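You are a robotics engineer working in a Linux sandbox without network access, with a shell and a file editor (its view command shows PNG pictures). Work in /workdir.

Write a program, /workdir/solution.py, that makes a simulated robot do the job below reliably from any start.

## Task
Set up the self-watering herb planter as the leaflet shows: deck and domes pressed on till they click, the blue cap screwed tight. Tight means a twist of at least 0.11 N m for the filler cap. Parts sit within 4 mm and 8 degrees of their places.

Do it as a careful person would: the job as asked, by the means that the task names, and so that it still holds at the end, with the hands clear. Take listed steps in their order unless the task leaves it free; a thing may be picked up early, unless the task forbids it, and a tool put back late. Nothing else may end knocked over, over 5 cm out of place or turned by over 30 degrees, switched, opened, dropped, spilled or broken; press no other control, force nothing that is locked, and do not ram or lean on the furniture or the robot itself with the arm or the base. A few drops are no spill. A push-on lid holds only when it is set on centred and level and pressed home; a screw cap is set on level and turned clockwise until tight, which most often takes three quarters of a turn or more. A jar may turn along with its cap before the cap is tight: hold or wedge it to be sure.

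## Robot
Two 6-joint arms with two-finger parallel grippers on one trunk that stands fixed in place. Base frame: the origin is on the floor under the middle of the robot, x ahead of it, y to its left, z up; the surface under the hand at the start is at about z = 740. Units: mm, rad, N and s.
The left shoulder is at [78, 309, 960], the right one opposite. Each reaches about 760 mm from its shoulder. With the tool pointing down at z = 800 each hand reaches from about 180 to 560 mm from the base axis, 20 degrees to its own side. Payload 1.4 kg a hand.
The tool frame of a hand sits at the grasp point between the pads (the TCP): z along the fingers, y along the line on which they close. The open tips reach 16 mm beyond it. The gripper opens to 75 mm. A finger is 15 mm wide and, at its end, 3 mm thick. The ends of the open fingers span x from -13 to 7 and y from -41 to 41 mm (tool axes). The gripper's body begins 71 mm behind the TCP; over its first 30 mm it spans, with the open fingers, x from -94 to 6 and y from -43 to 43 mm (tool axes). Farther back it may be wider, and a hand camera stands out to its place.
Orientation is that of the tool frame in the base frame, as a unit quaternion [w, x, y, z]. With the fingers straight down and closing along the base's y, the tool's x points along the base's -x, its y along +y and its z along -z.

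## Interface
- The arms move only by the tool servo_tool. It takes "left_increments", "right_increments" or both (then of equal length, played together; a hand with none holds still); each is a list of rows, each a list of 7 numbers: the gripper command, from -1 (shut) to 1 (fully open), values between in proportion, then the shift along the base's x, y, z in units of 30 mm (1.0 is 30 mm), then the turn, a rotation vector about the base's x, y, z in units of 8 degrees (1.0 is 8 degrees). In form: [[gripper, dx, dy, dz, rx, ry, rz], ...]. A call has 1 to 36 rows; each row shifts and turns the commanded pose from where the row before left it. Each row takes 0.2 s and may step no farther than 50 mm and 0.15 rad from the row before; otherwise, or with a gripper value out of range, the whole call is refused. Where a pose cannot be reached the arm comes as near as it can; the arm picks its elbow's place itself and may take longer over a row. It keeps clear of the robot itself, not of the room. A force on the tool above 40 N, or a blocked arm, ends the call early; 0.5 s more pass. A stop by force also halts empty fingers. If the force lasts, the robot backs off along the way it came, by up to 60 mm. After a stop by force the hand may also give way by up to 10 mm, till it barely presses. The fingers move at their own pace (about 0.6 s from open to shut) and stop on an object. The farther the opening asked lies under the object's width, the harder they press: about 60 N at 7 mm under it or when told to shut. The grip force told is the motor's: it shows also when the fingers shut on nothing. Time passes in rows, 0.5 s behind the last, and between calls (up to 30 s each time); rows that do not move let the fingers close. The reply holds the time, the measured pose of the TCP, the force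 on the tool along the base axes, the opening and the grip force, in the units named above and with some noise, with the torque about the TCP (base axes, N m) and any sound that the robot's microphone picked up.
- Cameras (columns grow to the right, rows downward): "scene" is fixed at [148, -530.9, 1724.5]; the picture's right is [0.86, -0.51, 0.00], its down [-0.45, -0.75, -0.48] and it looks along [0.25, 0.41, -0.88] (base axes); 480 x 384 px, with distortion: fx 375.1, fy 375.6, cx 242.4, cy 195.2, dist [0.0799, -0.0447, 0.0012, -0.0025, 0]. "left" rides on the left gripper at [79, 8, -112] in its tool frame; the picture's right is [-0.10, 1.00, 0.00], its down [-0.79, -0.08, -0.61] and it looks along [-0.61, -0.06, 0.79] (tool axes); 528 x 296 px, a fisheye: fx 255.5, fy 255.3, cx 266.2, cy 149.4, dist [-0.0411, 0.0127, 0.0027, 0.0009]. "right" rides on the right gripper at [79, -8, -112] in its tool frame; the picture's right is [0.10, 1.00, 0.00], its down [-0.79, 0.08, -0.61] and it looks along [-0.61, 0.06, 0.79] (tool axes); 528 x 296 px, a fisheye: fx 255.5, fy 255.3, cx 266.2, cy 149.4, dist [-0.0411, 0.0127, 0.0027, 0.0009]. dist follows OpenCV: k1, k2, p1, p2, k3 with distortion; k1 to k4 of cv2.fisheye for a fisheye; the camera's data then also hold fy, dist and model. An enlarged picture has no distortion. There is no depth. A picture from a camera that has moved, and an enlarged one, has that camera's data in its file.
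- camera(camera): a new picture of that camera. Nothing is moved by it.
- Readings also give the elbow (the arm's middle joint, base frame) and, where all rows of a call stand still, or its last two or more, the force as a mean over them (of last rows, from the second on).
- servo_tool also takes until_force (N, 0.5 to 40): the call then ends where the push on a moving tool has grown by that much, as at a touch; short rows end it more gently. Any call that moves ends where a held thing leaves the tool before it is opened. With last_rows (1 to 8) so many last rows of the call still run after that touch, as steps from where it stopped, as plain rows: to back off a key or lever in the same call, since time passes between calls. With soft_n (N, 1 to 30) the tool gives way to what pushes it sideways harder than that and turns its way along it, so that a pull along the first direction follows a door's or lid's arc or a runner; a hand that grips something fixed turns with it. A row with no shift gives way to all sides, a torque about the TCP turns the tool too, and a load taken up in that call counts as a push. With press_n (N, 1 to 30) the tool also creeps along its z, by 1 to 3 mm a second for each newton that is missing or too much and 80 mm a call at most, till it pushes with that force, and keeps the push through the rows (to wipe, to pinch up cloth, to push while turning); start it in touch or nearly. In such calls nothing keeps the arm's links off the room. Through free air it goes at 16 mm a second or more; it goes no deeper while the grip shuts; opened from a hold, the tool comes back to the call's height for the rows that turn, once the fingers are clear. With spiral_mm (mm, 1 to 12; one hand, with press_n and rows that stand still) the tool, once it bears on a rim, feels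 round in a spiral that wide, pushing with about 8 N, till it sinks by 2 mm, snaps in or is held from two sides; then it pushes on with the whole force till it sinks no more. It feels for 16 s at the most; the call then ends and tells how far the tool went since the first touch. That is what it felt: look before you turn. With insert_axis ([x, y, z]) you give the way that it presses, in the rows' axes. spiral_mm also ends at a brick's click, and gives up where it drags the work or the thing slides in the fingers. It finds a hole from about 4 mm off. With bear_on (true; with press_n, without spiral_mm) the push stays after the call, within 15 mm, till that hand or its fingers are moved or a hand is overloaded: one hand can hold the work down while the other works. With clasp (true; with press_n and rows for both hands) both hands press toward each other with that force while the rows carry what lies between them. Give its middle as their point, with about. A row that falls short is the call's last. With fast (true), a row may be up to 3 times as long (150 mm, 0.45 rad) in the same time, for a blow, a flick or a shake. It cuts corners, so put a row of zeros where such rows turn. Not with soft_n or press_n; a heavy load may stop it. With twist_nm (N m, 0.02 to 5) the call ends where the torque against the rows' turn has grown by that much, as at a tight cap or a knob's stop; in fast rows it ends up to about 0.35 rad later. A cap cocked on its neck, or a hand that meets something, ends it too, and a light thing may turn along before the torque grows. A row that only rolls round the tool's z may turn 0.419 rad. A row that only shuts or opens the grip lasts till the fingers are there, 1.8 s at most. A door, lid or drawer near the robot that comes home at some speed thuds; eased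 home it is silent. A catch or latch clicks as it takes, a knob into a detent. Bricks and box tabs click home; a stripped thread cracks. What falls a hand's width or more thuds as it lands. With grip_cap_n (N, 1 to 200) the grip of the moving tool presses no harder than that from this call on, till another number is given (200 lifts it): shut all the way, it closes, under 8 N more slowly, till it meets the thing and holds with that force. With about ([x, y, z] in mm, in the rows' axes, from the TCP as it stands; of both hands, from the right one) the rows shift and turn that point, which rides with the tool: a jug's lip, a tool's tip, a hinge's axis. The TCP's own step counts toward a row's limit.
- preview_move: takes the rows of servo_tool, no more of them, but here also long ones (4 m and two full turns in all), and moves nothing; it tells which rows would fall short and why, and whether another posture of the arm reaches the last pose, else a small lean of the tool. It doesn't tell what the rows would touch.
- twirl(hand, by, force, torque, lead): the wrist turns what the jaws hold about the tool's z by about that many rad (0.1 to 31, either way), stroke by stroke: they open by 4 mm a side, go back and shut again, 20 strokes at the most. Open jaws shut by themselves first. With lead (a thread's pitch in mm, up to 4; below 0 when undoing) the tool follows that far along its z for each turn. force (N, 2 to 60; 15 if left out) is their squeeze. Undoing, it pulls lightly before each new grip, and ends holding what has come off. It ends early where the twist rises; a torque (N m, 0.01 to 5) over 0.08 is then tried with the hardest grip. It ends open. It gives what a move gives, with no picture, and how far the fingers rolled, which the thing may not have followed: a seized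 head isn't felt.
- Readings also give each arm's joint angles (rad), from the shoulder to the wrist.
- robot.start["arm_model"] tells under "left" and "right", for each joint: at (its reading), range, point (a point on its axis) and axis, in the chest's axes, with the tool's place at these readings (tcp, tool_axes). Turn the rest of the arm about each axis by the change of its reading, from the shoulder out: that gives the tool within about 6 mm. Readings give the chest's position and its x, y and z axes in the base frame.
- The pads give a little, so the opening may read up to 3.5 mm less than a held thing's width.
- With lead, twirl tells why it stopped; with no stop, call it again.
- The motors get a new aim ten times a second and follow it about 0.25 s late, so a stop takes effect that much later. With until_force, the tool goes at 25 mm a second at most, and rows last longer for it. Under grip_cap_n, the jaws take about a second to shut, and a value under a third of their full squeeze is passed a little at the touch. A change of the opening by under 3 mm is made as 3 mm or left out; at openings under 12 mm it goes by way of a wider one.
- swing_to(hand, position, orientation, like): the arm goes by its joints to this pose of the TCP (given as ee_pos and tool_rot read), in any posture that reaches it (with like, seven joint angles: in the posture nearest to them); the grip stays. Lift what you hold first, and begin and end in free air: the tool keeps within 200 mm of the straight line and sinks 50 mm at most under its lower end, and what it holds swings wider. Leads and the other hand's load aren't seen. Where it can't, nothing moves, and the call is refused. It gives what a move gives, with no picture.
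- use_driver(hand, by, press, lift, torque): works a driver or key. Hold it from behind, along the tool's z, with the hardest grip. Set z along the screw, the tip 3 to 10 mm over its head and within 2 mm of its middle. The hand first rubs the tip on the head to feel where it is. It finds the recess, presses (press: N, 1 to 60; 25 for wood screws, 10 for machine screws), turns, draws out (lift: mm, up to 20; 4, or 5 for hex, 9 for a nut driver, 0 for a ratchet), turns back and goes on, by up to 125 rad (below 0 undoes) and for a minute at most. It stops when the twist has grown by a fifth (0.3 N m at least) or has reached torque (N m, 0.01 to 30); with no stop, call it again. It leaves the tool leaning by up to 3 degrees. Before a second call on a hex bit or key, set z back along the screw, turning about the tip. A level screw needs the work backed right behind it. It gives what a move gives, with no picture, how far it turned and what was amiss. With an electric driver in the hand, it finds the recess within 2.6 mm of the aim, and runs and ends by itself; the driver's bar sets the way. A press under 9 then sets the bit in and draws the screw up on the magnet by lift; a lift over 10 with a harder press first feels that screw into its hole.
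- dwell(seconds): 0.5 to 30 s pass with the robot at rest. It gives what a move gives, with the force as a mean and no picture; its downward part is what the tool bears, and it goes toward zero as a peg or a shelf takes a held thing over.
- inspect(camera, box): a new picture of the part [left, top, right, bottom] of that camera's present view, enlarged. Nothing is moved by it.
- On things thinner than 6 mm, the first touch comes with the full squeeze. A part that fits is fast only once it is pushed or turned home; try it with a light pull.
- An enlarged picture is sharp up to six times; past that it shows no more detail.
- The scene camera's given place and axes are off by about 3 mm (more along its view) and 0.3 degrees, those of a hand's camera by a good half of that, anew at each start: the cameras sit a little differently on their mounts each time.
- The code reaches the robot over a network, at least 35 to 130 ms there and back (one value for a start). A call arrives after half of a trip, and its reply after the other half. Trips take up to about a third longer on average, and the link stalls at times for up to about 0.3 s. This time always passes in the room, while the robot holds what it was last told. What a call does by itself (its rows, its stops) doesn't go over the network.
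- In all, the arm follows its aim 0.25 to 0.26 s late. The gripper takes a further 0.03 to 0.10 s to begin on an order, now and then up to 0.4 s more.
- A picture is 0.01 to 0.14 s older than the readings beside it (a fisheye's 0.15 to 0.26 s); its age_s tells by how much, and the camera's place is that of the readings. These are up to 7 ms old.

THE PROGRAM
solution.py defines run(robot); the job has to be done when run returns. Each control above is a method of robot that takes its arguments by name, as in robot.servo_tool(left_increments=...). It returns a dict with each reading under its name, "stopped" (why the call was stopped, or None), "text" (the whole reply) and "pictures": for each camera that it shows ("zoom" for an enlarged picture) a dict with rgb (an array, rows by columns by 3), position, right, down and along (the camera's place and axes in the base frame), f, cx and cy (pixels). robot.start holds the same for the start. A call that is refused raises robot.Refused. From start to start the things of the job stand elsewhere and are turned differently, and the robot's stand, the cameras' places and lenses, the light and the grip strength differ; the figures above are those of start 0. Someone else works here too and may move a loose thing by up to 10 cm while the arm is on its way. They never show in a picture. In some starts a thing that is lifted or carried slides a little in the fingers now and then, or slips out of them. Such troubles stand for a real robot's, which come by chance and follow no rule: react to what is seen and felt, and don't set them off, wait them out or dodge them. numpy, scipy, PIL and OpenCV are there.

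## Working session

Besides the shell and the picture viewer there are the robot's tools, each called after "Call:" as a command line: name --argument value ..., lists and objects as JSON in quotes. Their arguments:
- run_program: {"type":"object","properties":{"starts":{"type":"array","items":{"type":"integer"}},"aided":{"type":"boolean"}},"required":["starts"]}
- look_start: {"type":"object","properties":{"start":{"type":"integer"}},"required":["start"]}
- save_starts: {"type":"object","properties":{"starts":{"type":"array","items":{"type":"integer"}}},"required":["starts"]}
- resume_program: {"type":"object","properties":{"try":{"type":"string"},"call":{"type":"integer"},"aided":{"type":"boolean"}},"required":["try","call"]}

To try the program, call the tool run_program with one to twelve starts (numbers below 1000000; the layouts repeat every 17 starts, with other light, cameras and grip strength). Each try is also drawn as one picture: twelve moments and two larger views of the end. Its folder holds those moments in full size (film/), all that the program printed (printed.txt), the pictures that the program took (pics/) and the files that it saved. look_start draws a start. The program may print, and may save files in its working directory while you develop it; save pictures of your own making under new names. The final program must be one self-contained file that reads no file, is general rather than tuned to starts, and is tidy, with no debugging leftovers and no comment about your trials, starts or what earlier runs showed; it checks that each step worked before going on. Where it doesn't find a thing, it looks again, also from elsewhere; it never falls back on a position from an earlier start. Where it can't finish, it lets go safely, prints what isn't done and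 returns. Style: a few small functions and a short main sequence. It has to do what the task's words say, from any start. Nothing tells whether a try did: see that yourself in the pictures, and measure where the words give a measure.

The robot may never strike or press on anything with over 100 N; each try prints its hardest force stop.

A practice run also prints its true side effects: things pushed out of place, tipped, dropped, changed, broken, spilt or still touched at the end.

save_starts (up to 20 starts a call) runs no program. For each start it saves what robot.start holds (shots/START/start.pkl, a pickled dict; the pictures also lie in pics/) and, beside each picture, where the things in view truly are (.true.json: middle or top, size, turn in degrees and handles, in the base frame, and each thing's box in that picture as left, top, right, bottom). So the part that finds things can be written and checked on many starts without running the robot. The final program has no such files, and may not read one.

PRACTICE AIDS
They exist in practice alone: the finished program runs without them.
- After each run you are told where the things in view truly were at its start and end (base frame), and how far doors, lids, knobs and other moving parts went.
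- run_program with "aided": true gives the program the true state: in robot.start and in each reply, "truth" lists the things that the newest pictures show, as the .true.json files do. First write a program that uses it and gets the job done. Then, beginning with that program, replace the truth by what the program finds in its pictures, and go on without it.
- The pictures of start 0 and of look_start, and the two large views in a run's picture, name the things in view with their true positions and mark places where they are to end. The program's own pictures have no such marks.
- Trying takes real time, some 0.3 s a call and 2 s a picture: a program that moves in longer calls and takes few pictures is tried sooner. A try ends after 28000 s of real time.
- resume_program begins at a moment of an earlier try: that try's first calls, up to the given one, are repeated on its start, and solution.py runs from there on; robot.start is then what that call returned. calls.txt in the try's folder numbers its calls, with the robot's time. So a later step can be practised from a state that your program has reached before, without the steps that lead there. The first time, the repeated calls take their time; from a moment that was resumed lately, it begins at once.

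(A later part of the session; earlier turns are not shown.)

```bash
cd /workdir && cat src/g_plan.py src/h_bench.py
```

```text
# ---------------------------------------------------------------- keeping clear

class Thing:
    """Something at a pose on another thing, in a hand (on an arm) or in the room (on nothing)."""

    def __init__(self, kind, local, on=None, mouth=0.0, fall=0.0):
        self.kind, self.local, self.on, self.mouth, self.fall = kind, local, on, mouth, fall
        self.fitted, self.grasp = False, None

    @property
    def place(self):
        return self.local if self.on is None else self.on.place @ self.local

    @place.setter
    def place(self, frame):
        self.local = frame if self.on is None else inv(self.on.place) @ frame

    @property
    def root(self):
        """The lowest of the things that this one rests on."""
        return self.on.root if isinstance(self.on, Thing) else self

    @property
    def lying(self):
        return self.place[2, 2] < 0.9

    @property
    def aimed_at(self):
        """Where the fingers go for it; one that lies is aimed at higher, and the rest is felt."""
        return raised(self.place, 5.0 * self.lying)

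    def hand_to(self, other):
        frame, self.on = self.place, other
        self.place = frame


def post(top, radius, x=0.0, y=0.0):
    return x, y, top, 0, 0, radius, 0


def crate(top, a, b, x=0.0, y=0.0, slope=0.0):
    return x, y, top, a, b, 0, slope


# Each thing as upright blocks that the hand has to keep off.
BLOCKS = {
    "room": [crate(0, 2000, 2000), crate(120, 166, 600), crate(600, 100, 80)],
    "leaflet": [crate(140, 212, 72, 0, 72, 1.88)],
    "holder": [crate(17, 76, 25)],
    "rack": [crate(RACK_Z, 45, 22), crate(RACK_Z + 14, 11, 8)],
    "trough": [crate(RIM, 150, 1.5, 0, 58.5), crate(RIM, 150, 1.5, 0, -58.5), crate(RIM, 1.5, 60, 148.5),
               crate(RIM, 1.5, 60, -148.5), crate(FLOOR, 150, 60), post(28, 14, *FLOAT_XY),
               *(post(20, 9.5, x, CUP_Y) for x in CUP_X)],
    "deck": [crate(DECK_TOP, 150, 60), crate(34, 35, 4, *FIN_XY), post(24, 13, *NECK_XY),
             *(crate(26, 10.4, 6.9, x, SLOT_Y) for x in CUP_X)],
    "wick": [post(40, 5)], "float": [post(17, 9), post(82, 3)], "cup": [post(31, 25), post(43, 20)],
    "pellet": [post(47, 16)], "dome": [post(45, 24)], "cap": [post(17, 18)],
    **{name: [crate(44, 18, 2.5)] for name in MARKERS},
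}


def blocks_of(things):
    rows = []
    for thing in things:
        frame, blocks = thing.place, BLOCKS[thing.kind]
        if thing.lying:
            frame = pose(frame[:3, 3], yaw=np.arctan2(frame[1, 2], frame[0, 2]))
            points = apply(inv(frame) @ thing.place, SHAPES[thing.kind].points)
            low, high = points.min(0), points.max(0)
            blocks = [crate(high[2], *(high - low)[:2] / 2, *(high + low)[:2] / 2)]
        rows += [(*apply(frame, block[:3]), yaw_of(frame), *block[3:]) for block in blocks]
    return np.array(rows, np.float32)


def clearances(points, blocks):
    """Distances from points to each block; below zero inside it."""
    def joined(p, q):
        return np.sqrt(np.maximum(p, 0) ** 2 + np.maximum(q, 0) ** 2) + np.minimum(np.maximum(p, q), 0)

    x, y, z, yaw, a, b, radius, slope = blocks.T
    dx, dy, dz = (points[..., k, None].astype(np.float32) - middle for k, middle in enumerate((x, y, z)))
    along, across = dx * np.cos(yaw) + dy * np.sin(yaw), dy * np.cos(yaw) - dx * np.sin(yaw)
    side = joined(np.abs(along) - a, np.abs(across) - b) - radius
    return joined(side, (dz - slope * np.clip(across, -b, b)) / np.hypot(1, slope))


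@cache
def hand_balls(opening):
    """The hand as balls (x, y, z, radius) in the tool's axes."""
    balls = [(86, -9, -121, 13), (86, 9, -121, 13), (55, 0, -130, 6), (25, 0, -135, 6)]
    balls += [(-44, 0, z, 40) for z in (-140, -190, -240)] + [(-85, 0, -175, 45)]
    balls += [(x, y, z, 6) for x in np.linspace(-88, 0, 6) for y in np.linspace(-44, 44, 6) for z in (-68, -100)
              if z > -70 or abs(y) > 40 or x in (0, -88)]
    heights, backs, thicknesses = np.array(FINGER[::-1]).T
    for z in np.linspace(16, -62, 11):
        back, thick = np.interp(z, heights, backs), np.interp(z, heights, thicknesses)
        section = [(x, thick) for x in np.linspace(back, 6.5, int(2.8 - back / 11))] + [(back, 0), (6.5, 0)]
        balls += [(x, side * (opening / 2 + y), z, 0) for x, y in section for side in (1, -1)]
    balls = np.array(balls, float)
    balls[:, 3] += 0.03 * norm(balls[:, :3] - (0, 0, 16), axis=1)
    return balls


def part_balls(kind, local=np.eye(4)):
    points = SHAPES[kind].points[::len(SHAPES[kind].points) // 40 + 1]
    if kind == "deck":
        points = np.array([(x, y, 0) for x in np.linspace(-150, 150, 21) for y in np.linspace(-60, 60, 9)])
    return np.c_[apply(local, points), np.zeros(len(points))]


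def room_for(frames, balls, blocks):
    """For each pose of a set of balls their least distance to each block that is near."""
    points = balls[:, :3] @ np.swapaxes(frames[..., :3, :3], -1, -2) + frames[..., None, :3, 3]
    reach = norm(balls[:, :3], axis=1).max() + 40
    near = clearances(frames[..., :3, 3].reshape(-1, 3), blocks).min(0) < reach
    return (clearances(points, blocks[near | (np.arange(len(blocks)) == 0)]) - balls[:, 3, None].astype(np.float32)).min(-2)


def way_to(arm, goal, balls, blocks):
    """Joint angles, and speeds for them, of a way to a pose that stays well clear of all blocks."""
    def legs(tool):
        rise = max(TABLE + 135 - apply(tool, balls[:, :3])[:, 2].min(), 0)
        outward = (tool[:3, 3] - arm.base[:3, 3]) * (1, 1, 0)
        shifts = [UP * height + outward / norm(outward) * reach for height in (0, rise / 2, rise, rise + 50)
                  for reach in (0, -40, 40, -80, -130, 90)]
        found = [(norm(shift), arm.line(pose(shift) @ tool, start=tool)) for shift in shifts]
        return [(length, leg) for length, leg in found if np.isfinite(leg).all() and leg[-1, 2] > min(leg[0, 2], 0.9) - 0.01]

    start, last = arm.joints, arm.solve(goal)
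    if np.isnan(last).any():
        raise OutOfReach(f"the {arm.side} arm does not reach")
    outs, ins = legs(arm.place) or [(0, start[None])], legs(goal)
    best = (-np.inf,)
    for _, out, back in sorted(((a + b, out, back) for a, out in outs for b, back in ins), key=lambda way: way[0])[:250]:
        middle = np.linspace(out[-1], back[-1], int(np.abs(out[-1] - back[-1]).max() / 0.07) + 2)
        path = np.vstack([start, out[1::2], middle, back[-2::-2], last])
        tools = arm.forward(path)
        room = room_for(tools, balls, blocks).min(-1)
        gone = np.r_[0, np.cumsum(norm(np.diff(tools[:, :3, 3], axis=0), axis=1))]
        wanted = np.minimum(np.minimum(room[0] + 0.2 * gone, room[-1] + 0.2 * (gone[-1] - gone)), 28)
        spare = min((room - 0.85 * wanted).min(), 0)
        best = max(best, (spare, path, np.clip(room * 1.2, 14, 40)), key=lambda way: way[0])
        if spare == 0:
            break
    trace("way", best[0])  # DEV
    return best[1], best[2]


# ---------------------------------------------------------------- choosing grasps

LIFT = 18.0
TILTS = (-45, -30, -15, 0, 10, 20, 28, 35, 41, 47, 52, 57, 62)
SIDE_TILTS = (-110, -90, -70, -55, 75, 90, 110)
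# Where the fingers may take a part: x, y, height of their tips, heading, and the part's width there.
HANDLES = {
    "wick": [(0, 0, 21, 0, 10), (0, 0, 29, 0, 10)], "float": [(0, 0, 56, 0, 6)], "cup": [(0, 0, 34.5, 0, 40)],
    "pellet": [(0, 0, 31, 0, 32), (0, 0, 38, 0, 32)], "dome": [(0, 0, 16, 0, 48), (0, 0, 26, 0, 48)],
    "cap": [(0, 0, 4.5, 0, 35), (0, 0, 8, 0, 35)], "button": [(0, 0, 0, 0, 0)],
    "deck": [(CUP_X[1], SLOT_Y, 15, 90, 20.8), (*FIN_XY, 16, -90, 70), (*FIN_XY, 16, 0, 8), (*FIN_XY, 16, 180, 8)],
    **{name: [(0, 0, 26, 90, 36)] for name in MARKERS},
}


class Grasp:
    """The pose of an arm's tool in the axes of the part that it takes."""

    def __init__(self, arm, kind, handle, tilt):
        x, y, height, heading, self.width = handle
        self.arm, slant = arm, np.sin(tilt)
        self.short = height > HANDLES[kind][0][2] + 3
        self.blind = kind == "deck" and heading % 180 == 0
        tips = tool_pose((x, y, height + (6.75 - 5 * abs(slant)) * abs(slant)), rad(heading), tilt)
        self.hold = tips @ pose((0.5 - 5 * slant, 0, np.interp(abs(tilt), (1.1, 1.55), (-16, -11))))

    @property
    def tilt(self):
        return np.arctan2(-self.hold[2, 0], -self.hold[2, 2])

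    def backed(self, tools, share=1.0):
        """Where the hand waits and looks before it goes to the tool poses; steeply above them where room is short."""
        back, up = (5, 35) if self.short else (40, 20)
        return raised(tools @ pose((0, 0, -back * share)), up * share)

    def strain(self, places, mouth, spare, blocks):
        """What speaks against the grasp with the part at each of the places: reach, slant, things in the way."""
        tools = places @ self.hold
        stages = np.array([raised(tools, mouth + LIFT), tools, *(self.backed(raised(tools, mouth), u) for u in (0.5, 1))])
        joints = self.arm.solve(stages)
        limits = np.minimum(joints - LOW, HIGH - joints).min(0)
        bend = joints[..., 2].min(0) - 0.24
        cost = 1.5 * (1 + tools[:, 2, 2]) + 4 * tools[:, 2, 1] ** 2 + 0.3 * self.short + 2 * np.maximum(1.05 - bend, 0) ** 2
        cost += 15 * (np.maximum(0.22 - limits, 0) ** 2).sum(1) + joints[1, :, 4:] ** 2 @ (0.2, 0.03)
        fine = (bend > 0.3) & (limits > 0.04).all(1) & (tools[:, 2, 2] < -0.3)
        if fine.any():
            room = room_for(stages[1:, fine], hand_balls(min(self.width + spare, OPEN)), blocks).min(0)
            cost[fine] += (np.maximum(1 - room / 14, 0) ** 2).sum(1) + 4 * np.maximum(2 - room, 0).sum(1)
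        return np.where(fine, cost, np.inf)


def all_grasps(arms, kind, tilts=TILTS):
    return [Grasp(arm, kind, handle, rad(tilt)) for arm in arms for handle in HANDLES[kind] for tilt in tilts]


def spins(kind):
    """The turns about its own axis that make no difference to a part."""
    return spin(2, rad(np.arange(0, 360, 360 if kind == "deck" else 180 if kind in MARKERS else 10)))


def best_turns(grasps, spot, blocks, taking):
    """For each grasp the least strain at a spot, and the turn of the part that has it."""
    turns = spins(spot.kind)
    costs = np.array([grasp.strain(spot.aimed_at @ turns, spot.mouth, 20 if taking else 8, blocks) for grasp in grasps])
    return costs.min(1), turns[costs.argmin(1)]


def cheapest_start(costs, goals):
    """The cost of the cheapest series of moves from the first spot to one of the next few, and where it goes first.

    Costs holds the strain of each grasp at each spot."""
    moves = (costs[:, None] + costs).min(2) + 1.0
    to_go = np.full(len(costs), np.inf)
    to_go[1:goals + 1] = 0
    for _ in range(3):
        to_go[1:] = np.minimum(to_go, (moves + to_go).min(1))[1:]
    return (moves[0] + to_go).min(), (moves[0] + to_go).argmin()


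def next_move(arms, thing, goals, rests, blocks, shun, whim):
    """The first of the cheapest series of moves that brings a part to one of the goals, by way of rests if need be.

    Gives the grasp and the spot to go to; both the part's and the spot's axes are turned to suit the grasp.
    Shun is what speaks against going on with the grasp that holds the part now. Whim gives each of so many
    grasps a cost of its own, so that one that failed is not tried over and over."""
    grasps = all_grasps(arms, thing.kind, TILTS + SIDE_TILTS * bool(thing.lying and not thing.grasp))
    if thing.grasp:
        thing.grasp.hold = inv(thing.local)
        grasps.insert(0, thing.grasp)
        options = [(np.r_[0, np.full(len(grasps) - 1, np.inf)], [np.eye(4)])]
    else:
        costs, turns = best_turns(grasps, thing, blocks, True)
        options = [(costs + whim(len(grasps)), turns)]
    steepest = 0.6 if thing.kind in ("wick", "float") else 0.85
    unfit = np.array([np.inf if grasp.blind else 100 * max(grasp.tilt - steepest, 0) ** 2 for grasp in grasps])
    unfit[0] += shun
    for goal in goals:
        costs, turns = best_turns(grasps, goal, blocks, False)
        options.append((costs + unfit * bool(goal.mouth), turns))
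    least = options[0][0].min() + min(option[0].min() for option in options[1:])
    spots, upright = [thing, *goals], [rest for rest in rests if not rest.lying]
    for more, enough in (([], least + 2.2), (upright, 11), ([rest for rest in rests if rest.lying], 0)):
        spots += more
        options += [best_turns(grasps, spot, blocks, True) for spot in more]
        cost, k = cheapest_start(np.array([option[0] for option in options]), len(goals))
        if cost <= enough:
            break
    trace("plan", thing.kind, cost, k)  # DEV
    if cost > 40:
        raise Trouble(f"there is no way to bring the {thing.kind} to its place")
    chosen = (options[0][0] + options[k][0]).argmin()
    for n in (0, k):
        spots[n].local = spots[n].local @ options[n][1][chosen]
    return grasps[chosen], spots[k]


# ---------------------------------------------------------------- the bench

COUNTS = {"wick": 3, "float": 1, "cup": 3, "pellet": 3, "dome": 3, "cap": 1, **dict.fromkeys(MARKERS, 1)}
# Places to look from and to wait at, as Arm.around takes them.
LOOKOUTS = ((30, 240, 990, 0, -5), (35, 340, 980, 0, 10), (35, 440, 900, 0, 0), (28, 510, 910, 45, 25),
            (48, 510, 915, -45, 30), (40, 430, 900, -15, 42), (60, 430, 920, -65, 5), (10, 420, 900, 60, 10),
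            (5, 500, 930, -45, 25), (-5, 490, 920, 0, 22), (-25, 490, 930, 15, 20), (-35, 400, 930, 0, 10),
            (-5, 330, 930, 0, 0), (-10, 230, 980, 0, -5), (-45, 260, 980, 0, -5))
PARKED = (-35, 290, 1000)
# How far a thing may lie from where it is thought to be: shifts and turns.
LOOSELY, ROUGHLY, NEARLY = (12, 12, 12, 0.2, 0.2, 0.2), (15, 15, 6, 0.03, 0.03, 0.2), (4, 4, 3, 0.015, 0.015, 0.05)


class Bench:
    """The arms and all that is known of the table."""

    def __init__(self, robot):
        self.robot, self.sounds = robot, []
        self.arms = [Arm(robot, side, self.sounds) for side in HANDS]
        self.things, self.table = [Thing("room", pose((0, 0, TABLE)))], None
        self.trough = self.deck = self.wood = self.active = self.deck_home = None
        self.chance = np.random.default_rng(0)

    def loose(self, kind):
        return [thing for thing in self.things if thing.kind == kind and not thing.fitted]

    def fitted(self, kind):
        return [thing for thing in self.things if thing.kind == kind and thing.fitted]

    def blocks(self, *but):
        return blocks_of([thing for thing in self.things if not thing.grasp and thing not in but])

    def balls(self, arm):
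        return np.vstack([hand_balls(round(max(arm.opening, arm.opening_asked)))]
                         + [part_balls(thing.kind, thing.local) for thing in self.things if thing.on is arm])

    def shape_of(self, thing):
        return "planter" if thing is self.trough and self.deck.on is thing else thing.kind

    def travel(self, arm, goal):
        """Takes a hand through free air to a pose; the other one first gets out of the way."""
        if self.active not in (arm, None):
            self.park(self.active)
        self.active = arm
        for _ in range(3):
            if arm.follow(*way_to(arm, goal, self.balls(arm), self.blocks())):
                return
        raise OutOfReach(f"the {arm.side} arm was stopped on its way")

    def park(self, arm):
        self.travel(arm, arm.around(*PARKED))
        self.active = None

    def look(self, arm, at=None):
        """A picture from a hand's camera, enlarged around some points if any are given."""
        if at is None:
            view = View(self.robot.camera(camera=arm.side)["pictures"][arm.side], self.wood)
            self.wood = view.wood
        else:
            pixels = project(arm.lens, apply(inv(arm.camera), at))
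            half = np.clip(np.ptp(pixels, axis=0).max() / 2 + 14, 45, 140)
            size = np.array(arm.lens["rgb"].shape[1::-1])
            middle = np.clip((pixels.min(0) + pixels.max(0)) / 2, half, size - half)
            box = np.r_[middle - half, middle + half].round().astype(int).tolist()
            view = View(self.robot.inspect(camera=arm.side, box=box)["pictures"]["zoom"], self.wood, True)
        view.camera, view.hiders = arm.camera, own_fingers(arm.mount, arm.opening)
        return view

    def look_at(self, arm, thing, *more):
        """A picture that is enlarged around a part and some more points, unless the part is large."""
        shape = SHAPES[thing.kind]
        return self.look(arm, np.vstack([apply(thing.place, shape.points), *more]) if shape.radius < 100 else None)

    def look_round(self, scatter, near=None):
        """Yields arms with their views of the table from many places, never twice from quite the same."""
        if near is not None:
            yield self.active, self.look(self.active)
        for arm in sorted(self.arms, key=lambda arm: arm is not self.active):
            arm.opening_asked = OPEN * (not arm.holding)
            goals = [arm.around(*(lookout + scatter * self.chance.uniform((-8, -25, 0, -15, -5), (8, 0, 40, 15, 8))))
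                     for lookout in LOOKOUTS]
            if near is not None:
                goals.sort(key=lambda goal: norm(apply(goal, (-40, 0, 150)) - near))
            for goal in goals:
                if np.isfinite(arm.solve(goal)).all() and room_for(goal[None], self.balls(arm), self.blocks()).min() > 18:
                    self.travel(arm, goal)
                    yield arm, self.look(arm)

    def sight(self, views, thing, doubt, span=10.0, slide=0.0, least=0.5, guesses=(), allowed=lambda place: True):
        """Corrects a thing's pose by pictures from one place, also starting from guesses; tells whether it was there."""
        camera, name = views[0].camera, self.shape_of(thing)
        hiders = views[0].hiders + [
            (solid, inv(camera) @ other.place) for other in self.things
            if other.kind in SHAPES and other is not thing and not (name == "planter" and other is self.deck)
            and norm(other.place[:3, 3] - thing.place[:3, 3]) < SHAPES[other.kind].radius + SHAPES[name].radius + 110
            for solid in SHAPES[other.kind].covers]
        if thing.lying:
            doubt = np.repeat([max(doubt[:3]), max(doubt[3:])], 3)
        seen, share, _ = best_fit(views, SHAPES[name], inv(camera) @ [thing.place, *guesses], doubt, hiders, span, slide,
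                                  lambda placed: allowed(camera @ placed))
        trace("sighted", views, name, inv(camera) @ thing.place, seen, share, hiders, doubt, span, slide)  # DEV
        if share > least:
            thing.place = camera @ seen
        return share > least

    def survey(self):
        """Finds all that is on the table, and on the way learns how far the arms' readings are off."""
        looks, places = [], {}
        for arm in self.arms:
            self.park(arm)
        for attempt in range(3):
            for arm, view in self.look_round(attempt):
                looks.append((arm, arm.reading - arm.slack, view))
                trace("view", arm.side, arm.reading, arm.slack, arm.seen_mount, view.lens)  # DEV
            for arm in self.arms:
                arm.seen_mount = find_mount([view for by, _, view in looks if by is arm], arm.seen_mount)
            places = find_oblongs(self.arms, looks)
            for arm, joints, view in looks:
                view.camera = arm.forward(joints + arm.offsets) @ arm.mount
            if len(places) == 2 and (self.take_stock([view for _, _, view in looks], places) or attempt):
                return
        raise Trouble("trough or deck is nowhere to be seen")

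    def take_stock(self, views, places):
        """Lists the things that the views show; tells whether all parts are among them."""
        self.trough, self.deck = Thing("trough", places["trough"]), Thing("deck", places["deck"])
        self.deck_home, self.table = places["deck"], table_top(views)
        self.things[1:] = [self.trough, self.deck, Thing("leaflet", find_leaflet(views))]
        room = clearances(at_height(GRID, 1), self.blocks(self.things[0])).min(-1) * self.table
        self.things.append(Thing("holder", find_holder(views)))
        found = [(score, kind, place) for kind, bulk in BULK.items() for place, score in peaks(
            sum(evidence(view, kind, bulk) for view in views) * (room > max(bulk[2] - 3, 3)), 2 * bulk[3] + 8)]
        for score, kind, place in sorted(found, key=lambda item: -item[0]):
            taken = any(norm(thing.place[:2, 3] - place) < BULK[thing.kind][2] + BULK[kind][2]
                        for thing in self.things if thing.kind in BULK)
            if not taken and len(self.loose(kind)) < COUNTS[kind]:
                self.things.append(Thing(kind, pose((*place, TABLE))))
                trace("stock", kind, place, score)  # DEV
        markers = [thing for thing in self.things if thing.kind in MARKERS]
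        row = min([(0, -1)] + [a.place[:2, 3] - b.place[:2, 3] for a in markers for b in markers], key=lambda way: way[1])
        for marker in markers:
            marker.place, marker.mouth = pose(marker.place[:3, 3] + UP * RACK_Z, yaw=np.arctan2(row[1], row[0])), 14.0
            self.things.append(Thing("rack", pose(-RACK_Z * UP), marker))
        return all(len(self.loose(kind)) == count for kind, count in COUNTS.items())

    def floor(self, places):
        """How high above the table a part would lie at places."""
        floors = np.zeros(places.shape[:-1])
        for thing, top in ((self.trough, FLOOR), (self.deck, DECK_TOP)):
            inside = (np.abs(apply(inv(thing.place), at_height(places, 0))[..., :2]) < (150, 60)).all(-1)
            floors = np.where(inside, thing.place[2, 3] + top - TABLE, floors)
        return floors

    def find(self, thing, near=None):
        """Looks for a thing that is not where it was thought to be: from here, then from all round."""
        trace("say", "find", thing.kind, thing.place[:3, 3])  # DEV
        for arm, view in self.look_round(1, thing.place[:3, 3] if near is None else near):
            if self.discover_oblong(view, thing) if thing.kind in OBLONGS else self.discover(arm, view, thing):
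                trace("say", "found", thing.kind, thing.place[:3, 3], np.degrees(lean(thing.place, np.eye(4))))  # DEV
                return
        raise Trouble(f"the {thing.kind} is nowhere to be seen")

    def discover_oblong(self, view, thing):
        found = sight_oblong(view, view.camera, view.hiders, self.shape_of(thing), thing.place)
        if found:
            place = view.camera @ found[0]
            thing.place = place if place[:3, 0] @ thing.place[:3, 0] > 0 else place @ HALF_TURN
        return found

    def discover(self, arm, view, thing):
        """Looks closely at a part's last place and at likely spots of a view; tells whether it stands or lies at one."""
        def could_be_at(place):
            points = apply(place, SHAPES[kind].points)
            resting = abs(points[:, 2].min() - TABLE - self.floor(points.mean(0)[:2])) < 8
            steady = abs(place[2, 2]) < 0.3 or place[2, 2] > 0.99 and kind not in MARKERS
            return (all(norm(other - place[:3, 3]) > 12 for other in others)
                    and (resting and steady or norm((place - last)[:3, 3]) < 12 + thing.mouth and place[2, 2] > 0.95))

        kind, floors, last = thing.kind, self.floor(GRID), thing.place
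        others = [other.place[:3, 3] for other in self.things if other.kind == kind and other is not thing]
        score = evidence(view, kind, FLAT_BULK if kind in MARKERS else BULK[kind], floors)
        if kind == "wick":
            score = np.maximum(score, evidence(view, kind, FLAT_BULK, floors))
        for other in others:
            score[norm(GRID - other[:2], axis=-1) < BULK[kind][3] + 10] = 0
        spots = [pose(at_height(place, self.floor(place))) for place, _ in peaks(score * self.table, 25, 0.06)[:3]]
        tries = [(thing.local, thing.on, thing.mouth, [])] + [(at, None, 0.0, at @ lying_poses(kind, 24)) for at in spots]
        for thing.local, thing.on, thing.mouth, guesses in tries:
            points = np.vstack([apply(guess, SHAPES[kind].points) for guess in (thing.place, *guesses)])
            if (view.shows(apply(inv(view.camera), points)).mean() > 0.9
                    and self.sight([self.look(arm, points)], thing, LOOSELY, 6, 14, 0.7, guesses, could_be_at)):
                return True
        thing.local, thing.on, thing.mouth, _ = tries[0]
        return False
```

```bash
cd /workdir && cat src/i_handle.py src/z_main.py
```

```text
# ---------------------------------------------------------------- taking and putting

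SQUEEZE = {"deck": 200, "cup": 40, **dict.fromkeys(MARKERS, 50)}
DECK_WEIGHT = 1.6
# How far above its seat a part that is caught loosely at first begins to fit closely.
SNUG = {"deck": 7.0, "dome": 12.0}
# How far beside and above its seat a part may be seen when it is in.
SEATED = {"deck": (3.8, 4.6), "cap": (5.0, 2.8)}
HELD, SLID, SWUNG = (0.7, 0.7, 1.5, 0.02, 0.02, 0.015), (2, 2, 9, 0.01, 0.01, 0.015), (5, 5, 9, 0.15, 0.15, 0.05)
# Where to aim, try by try: outward and sideways from the middle of a hole.
AIMS = np.array([(0.7, 0), (-0.8, 0), (2.2, 0), (0.7, -2), (0.7, 2)])
# The wrist gives way outward, so parts that would wedge at the far edge are set on the near one.
SHORT_OF = {"deck": 2.2, "cup": 2.0, **dict.fromkeys(MARKERS, 1.8)}


def spot_part(bench, arm, thing):
    """Finds a part that should be before the hand; tells whether it is where it was thought to be."""
    view = bench.look(arm)
    if thing.on is not None:
        bench.sight([view], thing.root, ROUGHLY, 14, 30)
    expected = thing.place
    if (bench.sight([view], thing, ROUGHLY, 12, 35)
            and bench.sight([bench.look_at(arm, thing)], thing, NEARLY, 6, 12, 0.6)):
        trace("say", "spot", thing.kind, gap(expected, thing.place) * (1, 1, 1, 57, 57, 57))  # DEV
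        return norm(gap(expected, thing.place)[:3]) < 20 and lean(expected, thing.place) < 0.2
    thing.place = expected
    bench.find(thing)
    return False


def approach(bench, thing, grasp):
    """Brings the open fingers to a part; tells whether it was where it was thought to be."""
    arm = grasp.arm
    arm.opening_asked = min(grasp.width + 20, OPEN)
    bench.travel(arm, grasp.backed(raised(thing.aimed_at @ grasp.hold, thing.mouth)))
    if not spot_part(bench, arm, thing):
        return False
    arm.glide(grasp.backed(thing.aimed_at @ grasp.hold, 0.35), thing.aimed_at @ grasp.hold)
    return True


def close_on(bench, thing, grasp, force):
    """Brings the open fingers round a part that is just before them and shuts them; tells whether they hold it."""
    arm = grasp.arm
    for attempt in range(3):
        bench.sight([bench.look_at(arm, thing)], thing, NEARLY, 6, 12)
        goal = thing.aimed_at @ grasp.hold
        miss = (inv(arm.place) @ goal)[:3, 3]
        trace("say", "  at", attempt, miss)  # DEV
        if abs(miss[2]) < 2.7 and norm(miss[:2]) < 5 or attempt == 2:
            break
        arm.glide(grasp.backed(goal, 0.25), goal, speed=8)
    if abs(miss[2]) > 6 or norm(miss[:2]) > 8:
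        return False
    if thing.lying:
        arm.dip(arm.place, thing.place @ grasp.hold, 1.5)
    elif norm(miss[:2]) > 1.2:
        arm.trim(arm.place, goal, arm.place[:3, 2])
    arm.grip(0, force)
    trace("say", "  grip", arm.opening, arm.reply[arm.side + "_gripper_force"], (inv(arm.place) @ goal)[:3, 3])  # DEV
    return -4.5 < arm.opening - grasp.width < 2


def take(bench, thing, grasp):
    """Picks up a part; tells whether that worked."""
    arm = grasp.arm
    if not approach(bench, thing, grasp):
        return False
    if not close_on(bench, thing, grasp, SQUEEZE.get(thing.kind, 20)):
        let_go(grasp)
        return False
    for other in bench.things:
        if other.on is thing:
            other.hand_to(thing.on)
    thing.hand_to(arm)
    thing.local[1, 3] -= (thing.local @ grasp.hold)[1, 3]
    thing.grasp, arm.holding, arm.burden = grasp, True, DECK_WEIGHT * (thing is bench.deck)
    arm.glide(raised(arm.place, thing.mouth + LIFT), free=False)
    return True


def let_go(grasp):
    """Opens the fingers and backs off."""
    arm = grasp.arm
    arm.holding, arm.burden = False, 0.0
    arm.relax()
    if arm.opening_asked < grasp.width:
        arm.grip(max(arm.opening, grasp.width) + 9)
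    with suppress(OutOfReach):
        arm.glide(grasp.backed(arm.place, 0.3), grasp.backed(arm.place))


def check_hold(bench, thing, views):
    """Corrects the pose of a held part by the simplest account that suits the pictures: it is as it was, slid or swung."""
    swung = [thing.on.place @ turned_about(10 * UP, (0, angle, 0)) @ thing.local for angle in (-0.6, -0.3, 0.3, 0.6)]
    for account in ((HELD, 4, 0, 0.7), (SLID, 10, 25, 0.7), (SWUNG, 12, 25, 0.8), (HELD, 4, 0, 0.56), (SWUNG, 12, 25, 0.62, swung)):
        if bench.sight(views, thing, *account):
            return
    trace("say", "  held not seen")  # DEV


def see_both(bench, thing, spot, first=False):
    """Looks at the held part and at what it is to go onto; tells whether the latter was seen."""
    arm = thing.on
    wide = bench.look(arm)
    close = [] if thing.kind == "deck" else [bench.look_at(arm, thing, raised(spot.place, spot.mouth)[:3, 3])]
    check_hold(bench, thing, close or [wide])
    if spot.on is None:
        return True
    if first:
        spot.root.place = levelled(spot.root.place, TABLE)
        bench.sight([wide], spot.root, ROUGHLY, 14, 35)
    seen = bench.sight([wide] + close, spot.root, NEARLY, 6)
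    if spot.on is not spot.root and not first:
        bench.sight(close, spot.on, (1.5, 1.5, 1, 0.01, 0.01, 0.01), 3)
    return seen


def offset(spot, thing):
    """Where a thing is from a spot, in the room's axes."""
    return thing.place[:3, 3] - spot.place[:3, 3]


def over(spot, thing, height):
    """The tool's pose that has the held thing so high over a spot."""
    return raised(spot.place, height) @ inv(thing.local)


def slip_in(bench, thing, spot, aim):
    """One try at putting the held part into or onto what takes it; tells whether it got to its seat."""
    arm, snug, is_deck = thing.on, min(SNUG.get(thing.kind, 99), spot.mouth), thing is bench.deck
    height, radius = spot.mouth if offset(spot, thing)[2] > snug + 8 else snug, 120 if is_deck else 18
    arm.glide(over(spot, thing, height + 12), over(spot, thing, height + 6), speed=9)
    see_both(bench, thing, spot)
    tell("over", spot, thing)  # DEV
    if height > snug:
        arm.trim(thing.place, spot.place, UP, radius)
        arm.glide(over(spot, thing, snug + 5), speed=5, free=False)
        see_both(bench, thing, spot)
        tell("near", spot, thing)  # DEV
    sideways = arm.place[:3, 1] * (1, 1, 0)
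    target = pose(np.cross(sideways, UP) * aim[0] + sideways * aim[1]) @ spot.place
    arm.dip(thing.place, raised(target, snug), 8.5, radius)
    tell("in", spot, thing)  # DEV
    if offset(spot, thing)[2] > snug - 4:
        arm.rub(thing.place, raised(target, offset(spot, thing)[2] - 5.5), 0.025 * is_deck)
        tell("rub", spot, thing)  # DEV
    if snug > 8 and offset(spot, thing)[2] < snug - 4:
        arm.glide(raised(arm.place, -1 - max(offset(spot, thing)[2], 0)), speed=5, push=2.0)
        tell("down", spot, thing)  # DEV
    if thing.kind in ("deck", "dome", "cap", *MARKERS):
        arm.relax()
        see_both(bench, thing, spot)
        tell("seen", spot, thing)  # DEV
    miss, (beside, above) = offset(spot, thing), SEATED.get(thing.kind, (5.0, 5.5))
    return norm(miss[:2]) < beside and miss[2] < above


def stands_on(bench, arm, thing, seat):
    """Looks whether a part that was let go is on its seat; if not, finds where it is instead."""
    if seat.on is not None:
        bench.sight([bench.look(arm)], seat.root, NEARLY, 6)
    view = bench.look_at(arm, thing)
    if not any(bench.sight([view], thing, *wide, 0.65) for wide in ((NEARLY, 6, 12), (SWUNG, 14, 40))):
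        tell("unseen", seat, thing)  # DEV
        bench.find(thing)
        return False
    tell("left", seat, thing)  # DEV
    sight, miss = seat.place[:3, 3] - view.camera[:3, 3], offset(seat, thing)
    if norm(np.cross(miss, sight)) > 5 * norm(sight) or norm(miss) > 7.5 or lean(seat.place, thing.place) > 0.13:
        return False
    thing.local = seat.local
    return True


def come_over(bench, thing, spot):
    """Carries the held part to above a spot; tells whether both are still as they were thought to be."""
    grasp, expected = thing.grasp, spot.place
    bench.travel(grasp.arm, grasp.backed(over(spot, thing, spot.mouth), 0.8))
    if not see_both(bench, thing, spot, True):
        bench.find(spot.root)
        return False
    slid = gap(inv(grasp.hold), thing.local)
    trace("say", "  held", slid * (1, 1, 1, 57, 57, 57))  # DEV
    return norm(slid[:3]) < 7 and norm(slid[3:]) < 0.13 and norm(gap(expected, spot.place)[:3]) < 30


def lower(bench, thing, spot):
    """Sets the held part down on a spot, or into it; tells whether it got there."""
    if spot.mouth:
        return any(slip_in(bench, thing, spot, aim) for aim in AIMS - (SHORT_OF.get(thing.kind, 0), 0))
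    thing.on.glide(over(spot, thing, 14), over(spot, thing, 4), speed=9)
    thing.on.dip(thing.place, spot.place, 3)
    tell("down", spot, thing)  # DEV
    return True


def release(thing, spot):
    """Lets go of a part that should be at a spot; gives the seat that it should sink to."""
    grasp, seat = thing.grasp, Thing(thing.kind, raised(spot.local, -spot.fall), spot.on)
    thing.grasp, thing.on, thing.local, thing.mouth = None, spot.on, seat.local, spot.mouth
    let_go(grasp)
    return seat


def bring(bench, thing, goals):
    """Brings a part to one of the goals, setting it down on the way where one grasp will not do."""
    shun = 0.0
    for attempt in range(12):
        if bench.robot.t > 1900 and not thing.grasp: raise Trouble("late")  # DEV
        grasp, spot = next_move(bench.arms, thing, goals, rests_for(bench, thing, goals[0]), bench.blocks(thing), shun,
                                partial(bench.chance.uniform, 0, max(attempt - 1, 0)))
        trace("say", "==", thing.kind, thing.place[:3, 3], grasp.arm.side, round(np.degrees(grasp.tilt)), grasp.width, "to", spot.place[:3, 3], TR[-1][2])  # DEV
        shun = 0.0
        try:
            if (thing.grasp or take(bench, thing, grasp)) and come_over(bench, thing, spot):
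                if not lower(bench, thing, spot):
                    shun = 10.0
                    grasp.arm.glide(over(spot, thing, spot.mouth + 12), free=False)
                elif stands_on(bench, grasp.arm, thing, release(thing, spot)) and spot in goals:
                    return
        except Dropped:
            trace("say", "DROPPED", thing.place[:3, 3])  # DEV
            fell = thing.place
            release(thing, Thing(thing.kind, fell, None, 22.0) if thing is bench.deck else spot)
            bench.find(thing, fell[:3, 3])
        except OutOfReach:
            trace("say", "REACH")  # DEV
            shun = 3.0 * bool(thing.grasp)
    raise Trouble(f"the {thing.kind} would not go to its place")


def table_spots(bench, thing, near, count):
    """Free places for a part on the table, the nearest to a point first."""
    inner = cv2.erode(bench.table.astype(np.uint8), np.ones((19, 19))) > 0
    points = at_height(GRID[::13, ::13][inner[::13, ::13]], 1)
    points = points[clearances(points, bench.blocks(thing, bench.things[0])).min(1) > SHAPES[thing.kind].radius + 28]
    return [pose(point - UP) for point in points[np.argsort(norm(points - near, axis=1))[:count]]]


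def rests_for(bench, thing, goal):
    """Where a part may be set down for a new grasp."""
    kind, between = thing.kind, (thing.place[:3, 3] + goal.place[:3, 3]) * (0.4, 0.5, 0.5)
    if kind == "deck":
        spots = [Thing(kind, pose((x, y, 0)) @ bench.deck_home @ pose(yaw=rad(angle + end)))
                 for x in (0, 25) for y in (0, 40) for angle in (-24, -12, 0, 12, 24) for end in (0, 180)]
    elif kind in MARKERS:
        spots = [Thing(kind, pose((x, SLOT_Y, TOP)), bench.trough, 14.0) for x in CUP_X]
    else:
        spots = [Thing(kind, place) for place in table_spots(bench, thing, between, 20)]
    if kind in ("wick", "float") and not bench.deck.fitted:
        spots += [Thing(kind, pose((x, y, DECK_TOP)), bench.deck)
                  for x, y in ((-65, -22), (5, -22), (75, -15), (78, 30), (-65, 38), (-133, 30), (-133, -25))]
    if kind != "deck" and (thing.lying or thing.grasp):
        spots += [Thing(kind, place @ side) for place in table_spots(bench, thing, between, 12)[::3]
                  for side in lying_poses(kind, 12)]
    blocks = bench.blocks(thing)
    return [spot for spot in spots if room_for(raised(spot.place, spot.mouth + 9)[None], part_balls(kind), blocks).min() > 7]


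# ---------------------------------------------------------------- pressing and screwing

SLANT = 0.18
# The cap's pitch, a twist well over what makes it tight, and a squeeze at which the fingers slip at about that twist.
PITCH, TIGHT, CAP_SQUEEZE = 3.0, 0.2, 12


def snapped(bench):
    return bench.sounds[-1:] == ["snap"]


def press(bench, thing, rise, forces):
    """Pushes with the shut fingers on the top of a part of the planter, ever harder; tells whether it clicked.

    The push leans outward, which is easier on the arm; it aims at the part's underside, which lies rise lower."""
    button = Thing("button", pose(apply(inv(bench.trough.place) @ thing.place, (0, 0, rise + 6))), bench.trough)
    grasps = all_grasps(bench.arms, "button")
    costs, turns = best_turns(grasps, button, bench.blocks(), False)
    k = (costs + [3 * abs(grasp.tilt - 0.25) for grasp in grasps]).argmin()
    grasp, arm, button.local = grasps[k], grasps[k].arm, button.local @ turns[k] @ pose((-0.7 * SLANT * rise, 0, 0))
    trace("say", "== press", button.local[:3, 3], arm.side, round(np.degrees(grasp.tilt)), costs[k])  # DEV
    for force in forces:
        arm.opening_asked = 0
        bench.travel(arm, grasp.backed(button.place @ grasp.hold, 0.6))
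        if not bench.sight([bench.look(arm)], bench.trough, ROUGHLY, 14, 35):
            bench.find(bench.trough)
            continue
        arm.glide(button.place @ grasp.hold, speed=9)
        arm.dip(arm.place @ inv(grasp.hold), raised(button.place, -6), 4)
        trace("say", "  touch", (inv(button.place) @ arm.place @ inv(grasp.hold))[:3, 3])  # DEV
        arm.bear(force * (SLANT * button.place[:3, 0] - UP))
        trace("say", "  bear", force, (inv(button.place) @ arm.place @ inv(grasp.hold))[:3, 3])  # DEV
        arm.glide(grasp.backed(arm.place, 0.6), free=False)
        if snapped(bench):
            break
    return snapped(bench)


def widest_sweep(bench, cap):
    """The grasp that turns the cap farthest with ease, the cap's turn to begin at, and how far it goes."""
    options, turns, blocks = [], spins("cap"), bench.blocks(cap)
    for grasp in all_grasps(bench.arms, "cap"):
        costs = grasp.strain(cap.place @ turns, 0, 20, blocks)
        for steps in (4, 6, 8, 10):
            worst = np.max([np.roll(costs, k) for k in range(steps + 1)], axis=0)
            options.append((worst.min() + 10 / steps, len(options), grasp, turns[worst.argmin()], rad(10 * steps)))
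    trace("say", "== screw", cap.place[:3, 3], min(options)[2].arm.side, round(np.degrees(min(options)[2].tilt)), f"{min(options)[0]:.1f}/{np.degrees(min(options)[4]):.0f}/{min(options)[2].short}")  # DEV
    return min(options)[2:]


def stroke(cap, grasp, sweep):
    """Turns the gripped cap clockwise and brings the open fingers back; gives how far they went."""
    arm, begin, held = grasp.arm, levelled(cap.place, cap.place[2, 3]), inv(cap.place) @ grasp.arm.place
    held[:3, :3] = grasp.hold[:3, :3]
    path = arm.solve(begin @ spin(2, -np.linspace(0, sweep, 21)[1:]) @ held)
    path, arm.burden = np.vstack([arm.joints, path[np.isfinite(path).all(1)]]), -2.0
    free = arm.follow(path, 23.0, free=False, twist_nm=TIGHT)
    turned = -gap(begin @ held, arm.place)[5]
    twist = STIFFNESS[5] * (path[-1] - arm.joints)[5] if free else np.inf  # DEV
    trace("say", "  stroke", round(np.degrees(turned)), twist, cap.local[2, 3] - TOP, np.degrees(lean(cap.place, np.eye(4))), np.degrees(yaw_of(cap.root.place)), arm.reply[arm.side + "_moment"][2])  # DEV
    arm.burden = 0.0
    arm.relax()
    arm.grip(grasp.width + 20)
    arm.glide(*(begin @ spin(2, -np.linspace(turned, 0, 8)) @ grasp.hold), speed=35)
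    return turned if free else sweep


def stalled(angles, heights):
    """Whether the cap is down and has all but ceased to sink over the last turn of the fingers."""
    last = np.array(angles) >= angles[-1] - 7.3
    if last.all() or np.median(heights[-3:]) > 3.2:
        return False
    return -theilslopes(np.array(heights)[last], np.array(angles)[last])[0] * 2 * np.pi < 0.4 * PITCH


def tighten(bench, cap):
    """Turns the cap stroke by stroke till it stalls and the fingers slip on it; tells whether it came to that."""
    grasp, start, sweep = widest_sweep(bench, cap)
    cap.local, angles, heights = cap.local @ start, [0.0], []
    there, tight = approach(bench, cap, grasp), False
    while there and not tight and len(angles) * sweep < 11 * np.pi and close_on(bench, cap, grasp, CAP_SQUEEZE):
        heights.append(cap.local[2, 3] - TOP)
        tight = stalled(angles, heights)
        angles.append(angles[-1] + stroke(cap, grasp, sweep))
        bench.sight([bench.look(grasp.arm)], bench.trough, ROUGHLY, 8)
    let_go(grasp)
    return tight


# ---------------------------------------------------------------- the job

def fit(bench, kind, position, mouth, on=None, fall=0.0):
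    """Brings the nearest loose part of a kind to a position on the trough, or on another part."""
    goal = Thing(kind, pose(position), on or bench.trough, mouth, fall)
    if not bench.loose(kind):
        bench.things.append(Thing(kind, pose((0, 0, TABLE))))
        bench.find(bench.things[-1], goal.place[:3, 3])
    thing = min(bench.loose(kind), key=lambda part: norm(offset(goal, part)))
    bring(bench, thing, [goal])
    thing.fitted = True
    return thing


def click_on(bench, kind, position, mouth, on, forces):
    """Sets a part on and presses it till it clicks; sets it on anew if it will not."""
    for _ in range(3):
        bench.sounds.clear()
        thing = fit(bench, kind, position, mouth, on)
        if snapped(bench) or press(bench, thing, DECK_TOP if kind == "deck" else SHAPES[kind].height, forces):
            return
        thing.fitted = False
    raise Trouble(f"the {kind} would not click")


def clear_behind(bench):
    """Brings forward the parts that the growing planter would put out of reach."""
    planter = [Thing("deck", pose((0, 0, DECK_Z)), bench.trough)]
    for kind, height in (("cup", TOP - 28), ("pellet", TOP - 23), ("dome", TOP + 3), ("cap", None)):
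        planter += [Thing(kind, pose((x, CUP_Y, height)), bench.trough) for x in CUP_X if height]
        for thing in bench.loose(kind):
            grasps, blocks = all_grasps(bench.arms, kind), bench.blocks(thing)
            now, later = (best_turns(grasps, thing, both, True)[0].min()
                          for both in (blocks, np.vstack([blocks, blocks_of(planter)])))
            trace("behind", kind, now, later)  # DEV
            if later > now + 4:
                spots = table_spots(bench, thing, thing.place[:3, 3] * (0.7, 1, 1), 40)
                bring(bench, thing, [Thing(kind, spot) for spot in spots
                                     if min(norm((spot - big.place)[:2, 3]) for big in (bench.deck, bench.trough)) > 235])


def set_wicks(bench):
    for x in CUP_X:
        fit(bench, "wick", (x, CUP_Y, FLOOR), 14)


def set_float(bench):
    fit(bench, "float", (*FLOAT_XY, FLOOR), 22)


def set_deck(bench):
    clear_behind(bench)
    click_on(bench, "deck", (0, 0, DECK_Z), 22, bench.trough, (20, 26, 32))


def set_cups(bench):
    for x in CUP_X:
        fit(bench, "cup", (x, CUP_Y, TOP - 28), 28)


def set_pellets(bench):
    for cup in bench.fitted("cup"):
        fit(bench, "pellet", (0, 0, 16), 27, cup, 11)


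def set_domes(bench):
    for cup in bench.fitted("cup"):
        click_on(bench, "dome", (0, 0, 31), 21, cup, (20, 24, 28))


def set_markers(bench):
    rack = np.mean([thing.place[:3, 3] for thing in bench.loose("rack") or [bench.trough]], axis=0)
    for kind, x in sorted(zip(MARKERS, CUP_X), key=lambda slot: -norm(apply(bench.trough.place, (slot[1], 0, 0)) - rack)):
        fit(bench, kind, (x, SLOT_Y, TOP), 14)


def set_cap(bench):
    cap = None
    for _ in range(4):
        if cap is None or cap.on is None or norm(cap.local[:2, 3] - NECK_XY) > 9:
            cap = fit(bench, "cap", (*NECK_XY, TOP + 6.5), 5.5)
            cap.mouth = 0.0
        cap.fitted = tighten(bench, cap)
        if cap.fitted:
            return
    raise Trouble("the cap would not get tight")


def clear_off(bench):
    """Sets down on the table what a hand still holds, and takes the hands away."""
    for thing in bench.things:
        if thing.grasp:
            bring(bench, thing, rests_for(bench, thing, thing))
    if bench.active:
        bench.park(bench.active)


STEPS = {"finding the parts": Bench.survey, "wicks": set_wicks, "float": set_float, "deck": set_deck, "cups": set_cups,
         "pellets": set_pellets, "domes": set_domes, "markers": set_markers, "cap": set_cap}


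def run(robot):
    bench, to_do = Bench(robot), list(STEPS)
    bench, to_do = resumed(robot, bench, to_do)  # DEV
    try:
        while to_do:
            snap(bench, to_do)  # DEV
            guarded(STEPS[to_do[0]], bench)  # DEV
            if 0: STEPS[to_do[0]](bench)
            to_do.pop(0)
    except Trouble as trouble:
        print(f"Not done: {', '.join(to_do)} ({trouble}).")
    with suppress(Trouble):
        clear_off(bench)
    dump()  # DEV
```

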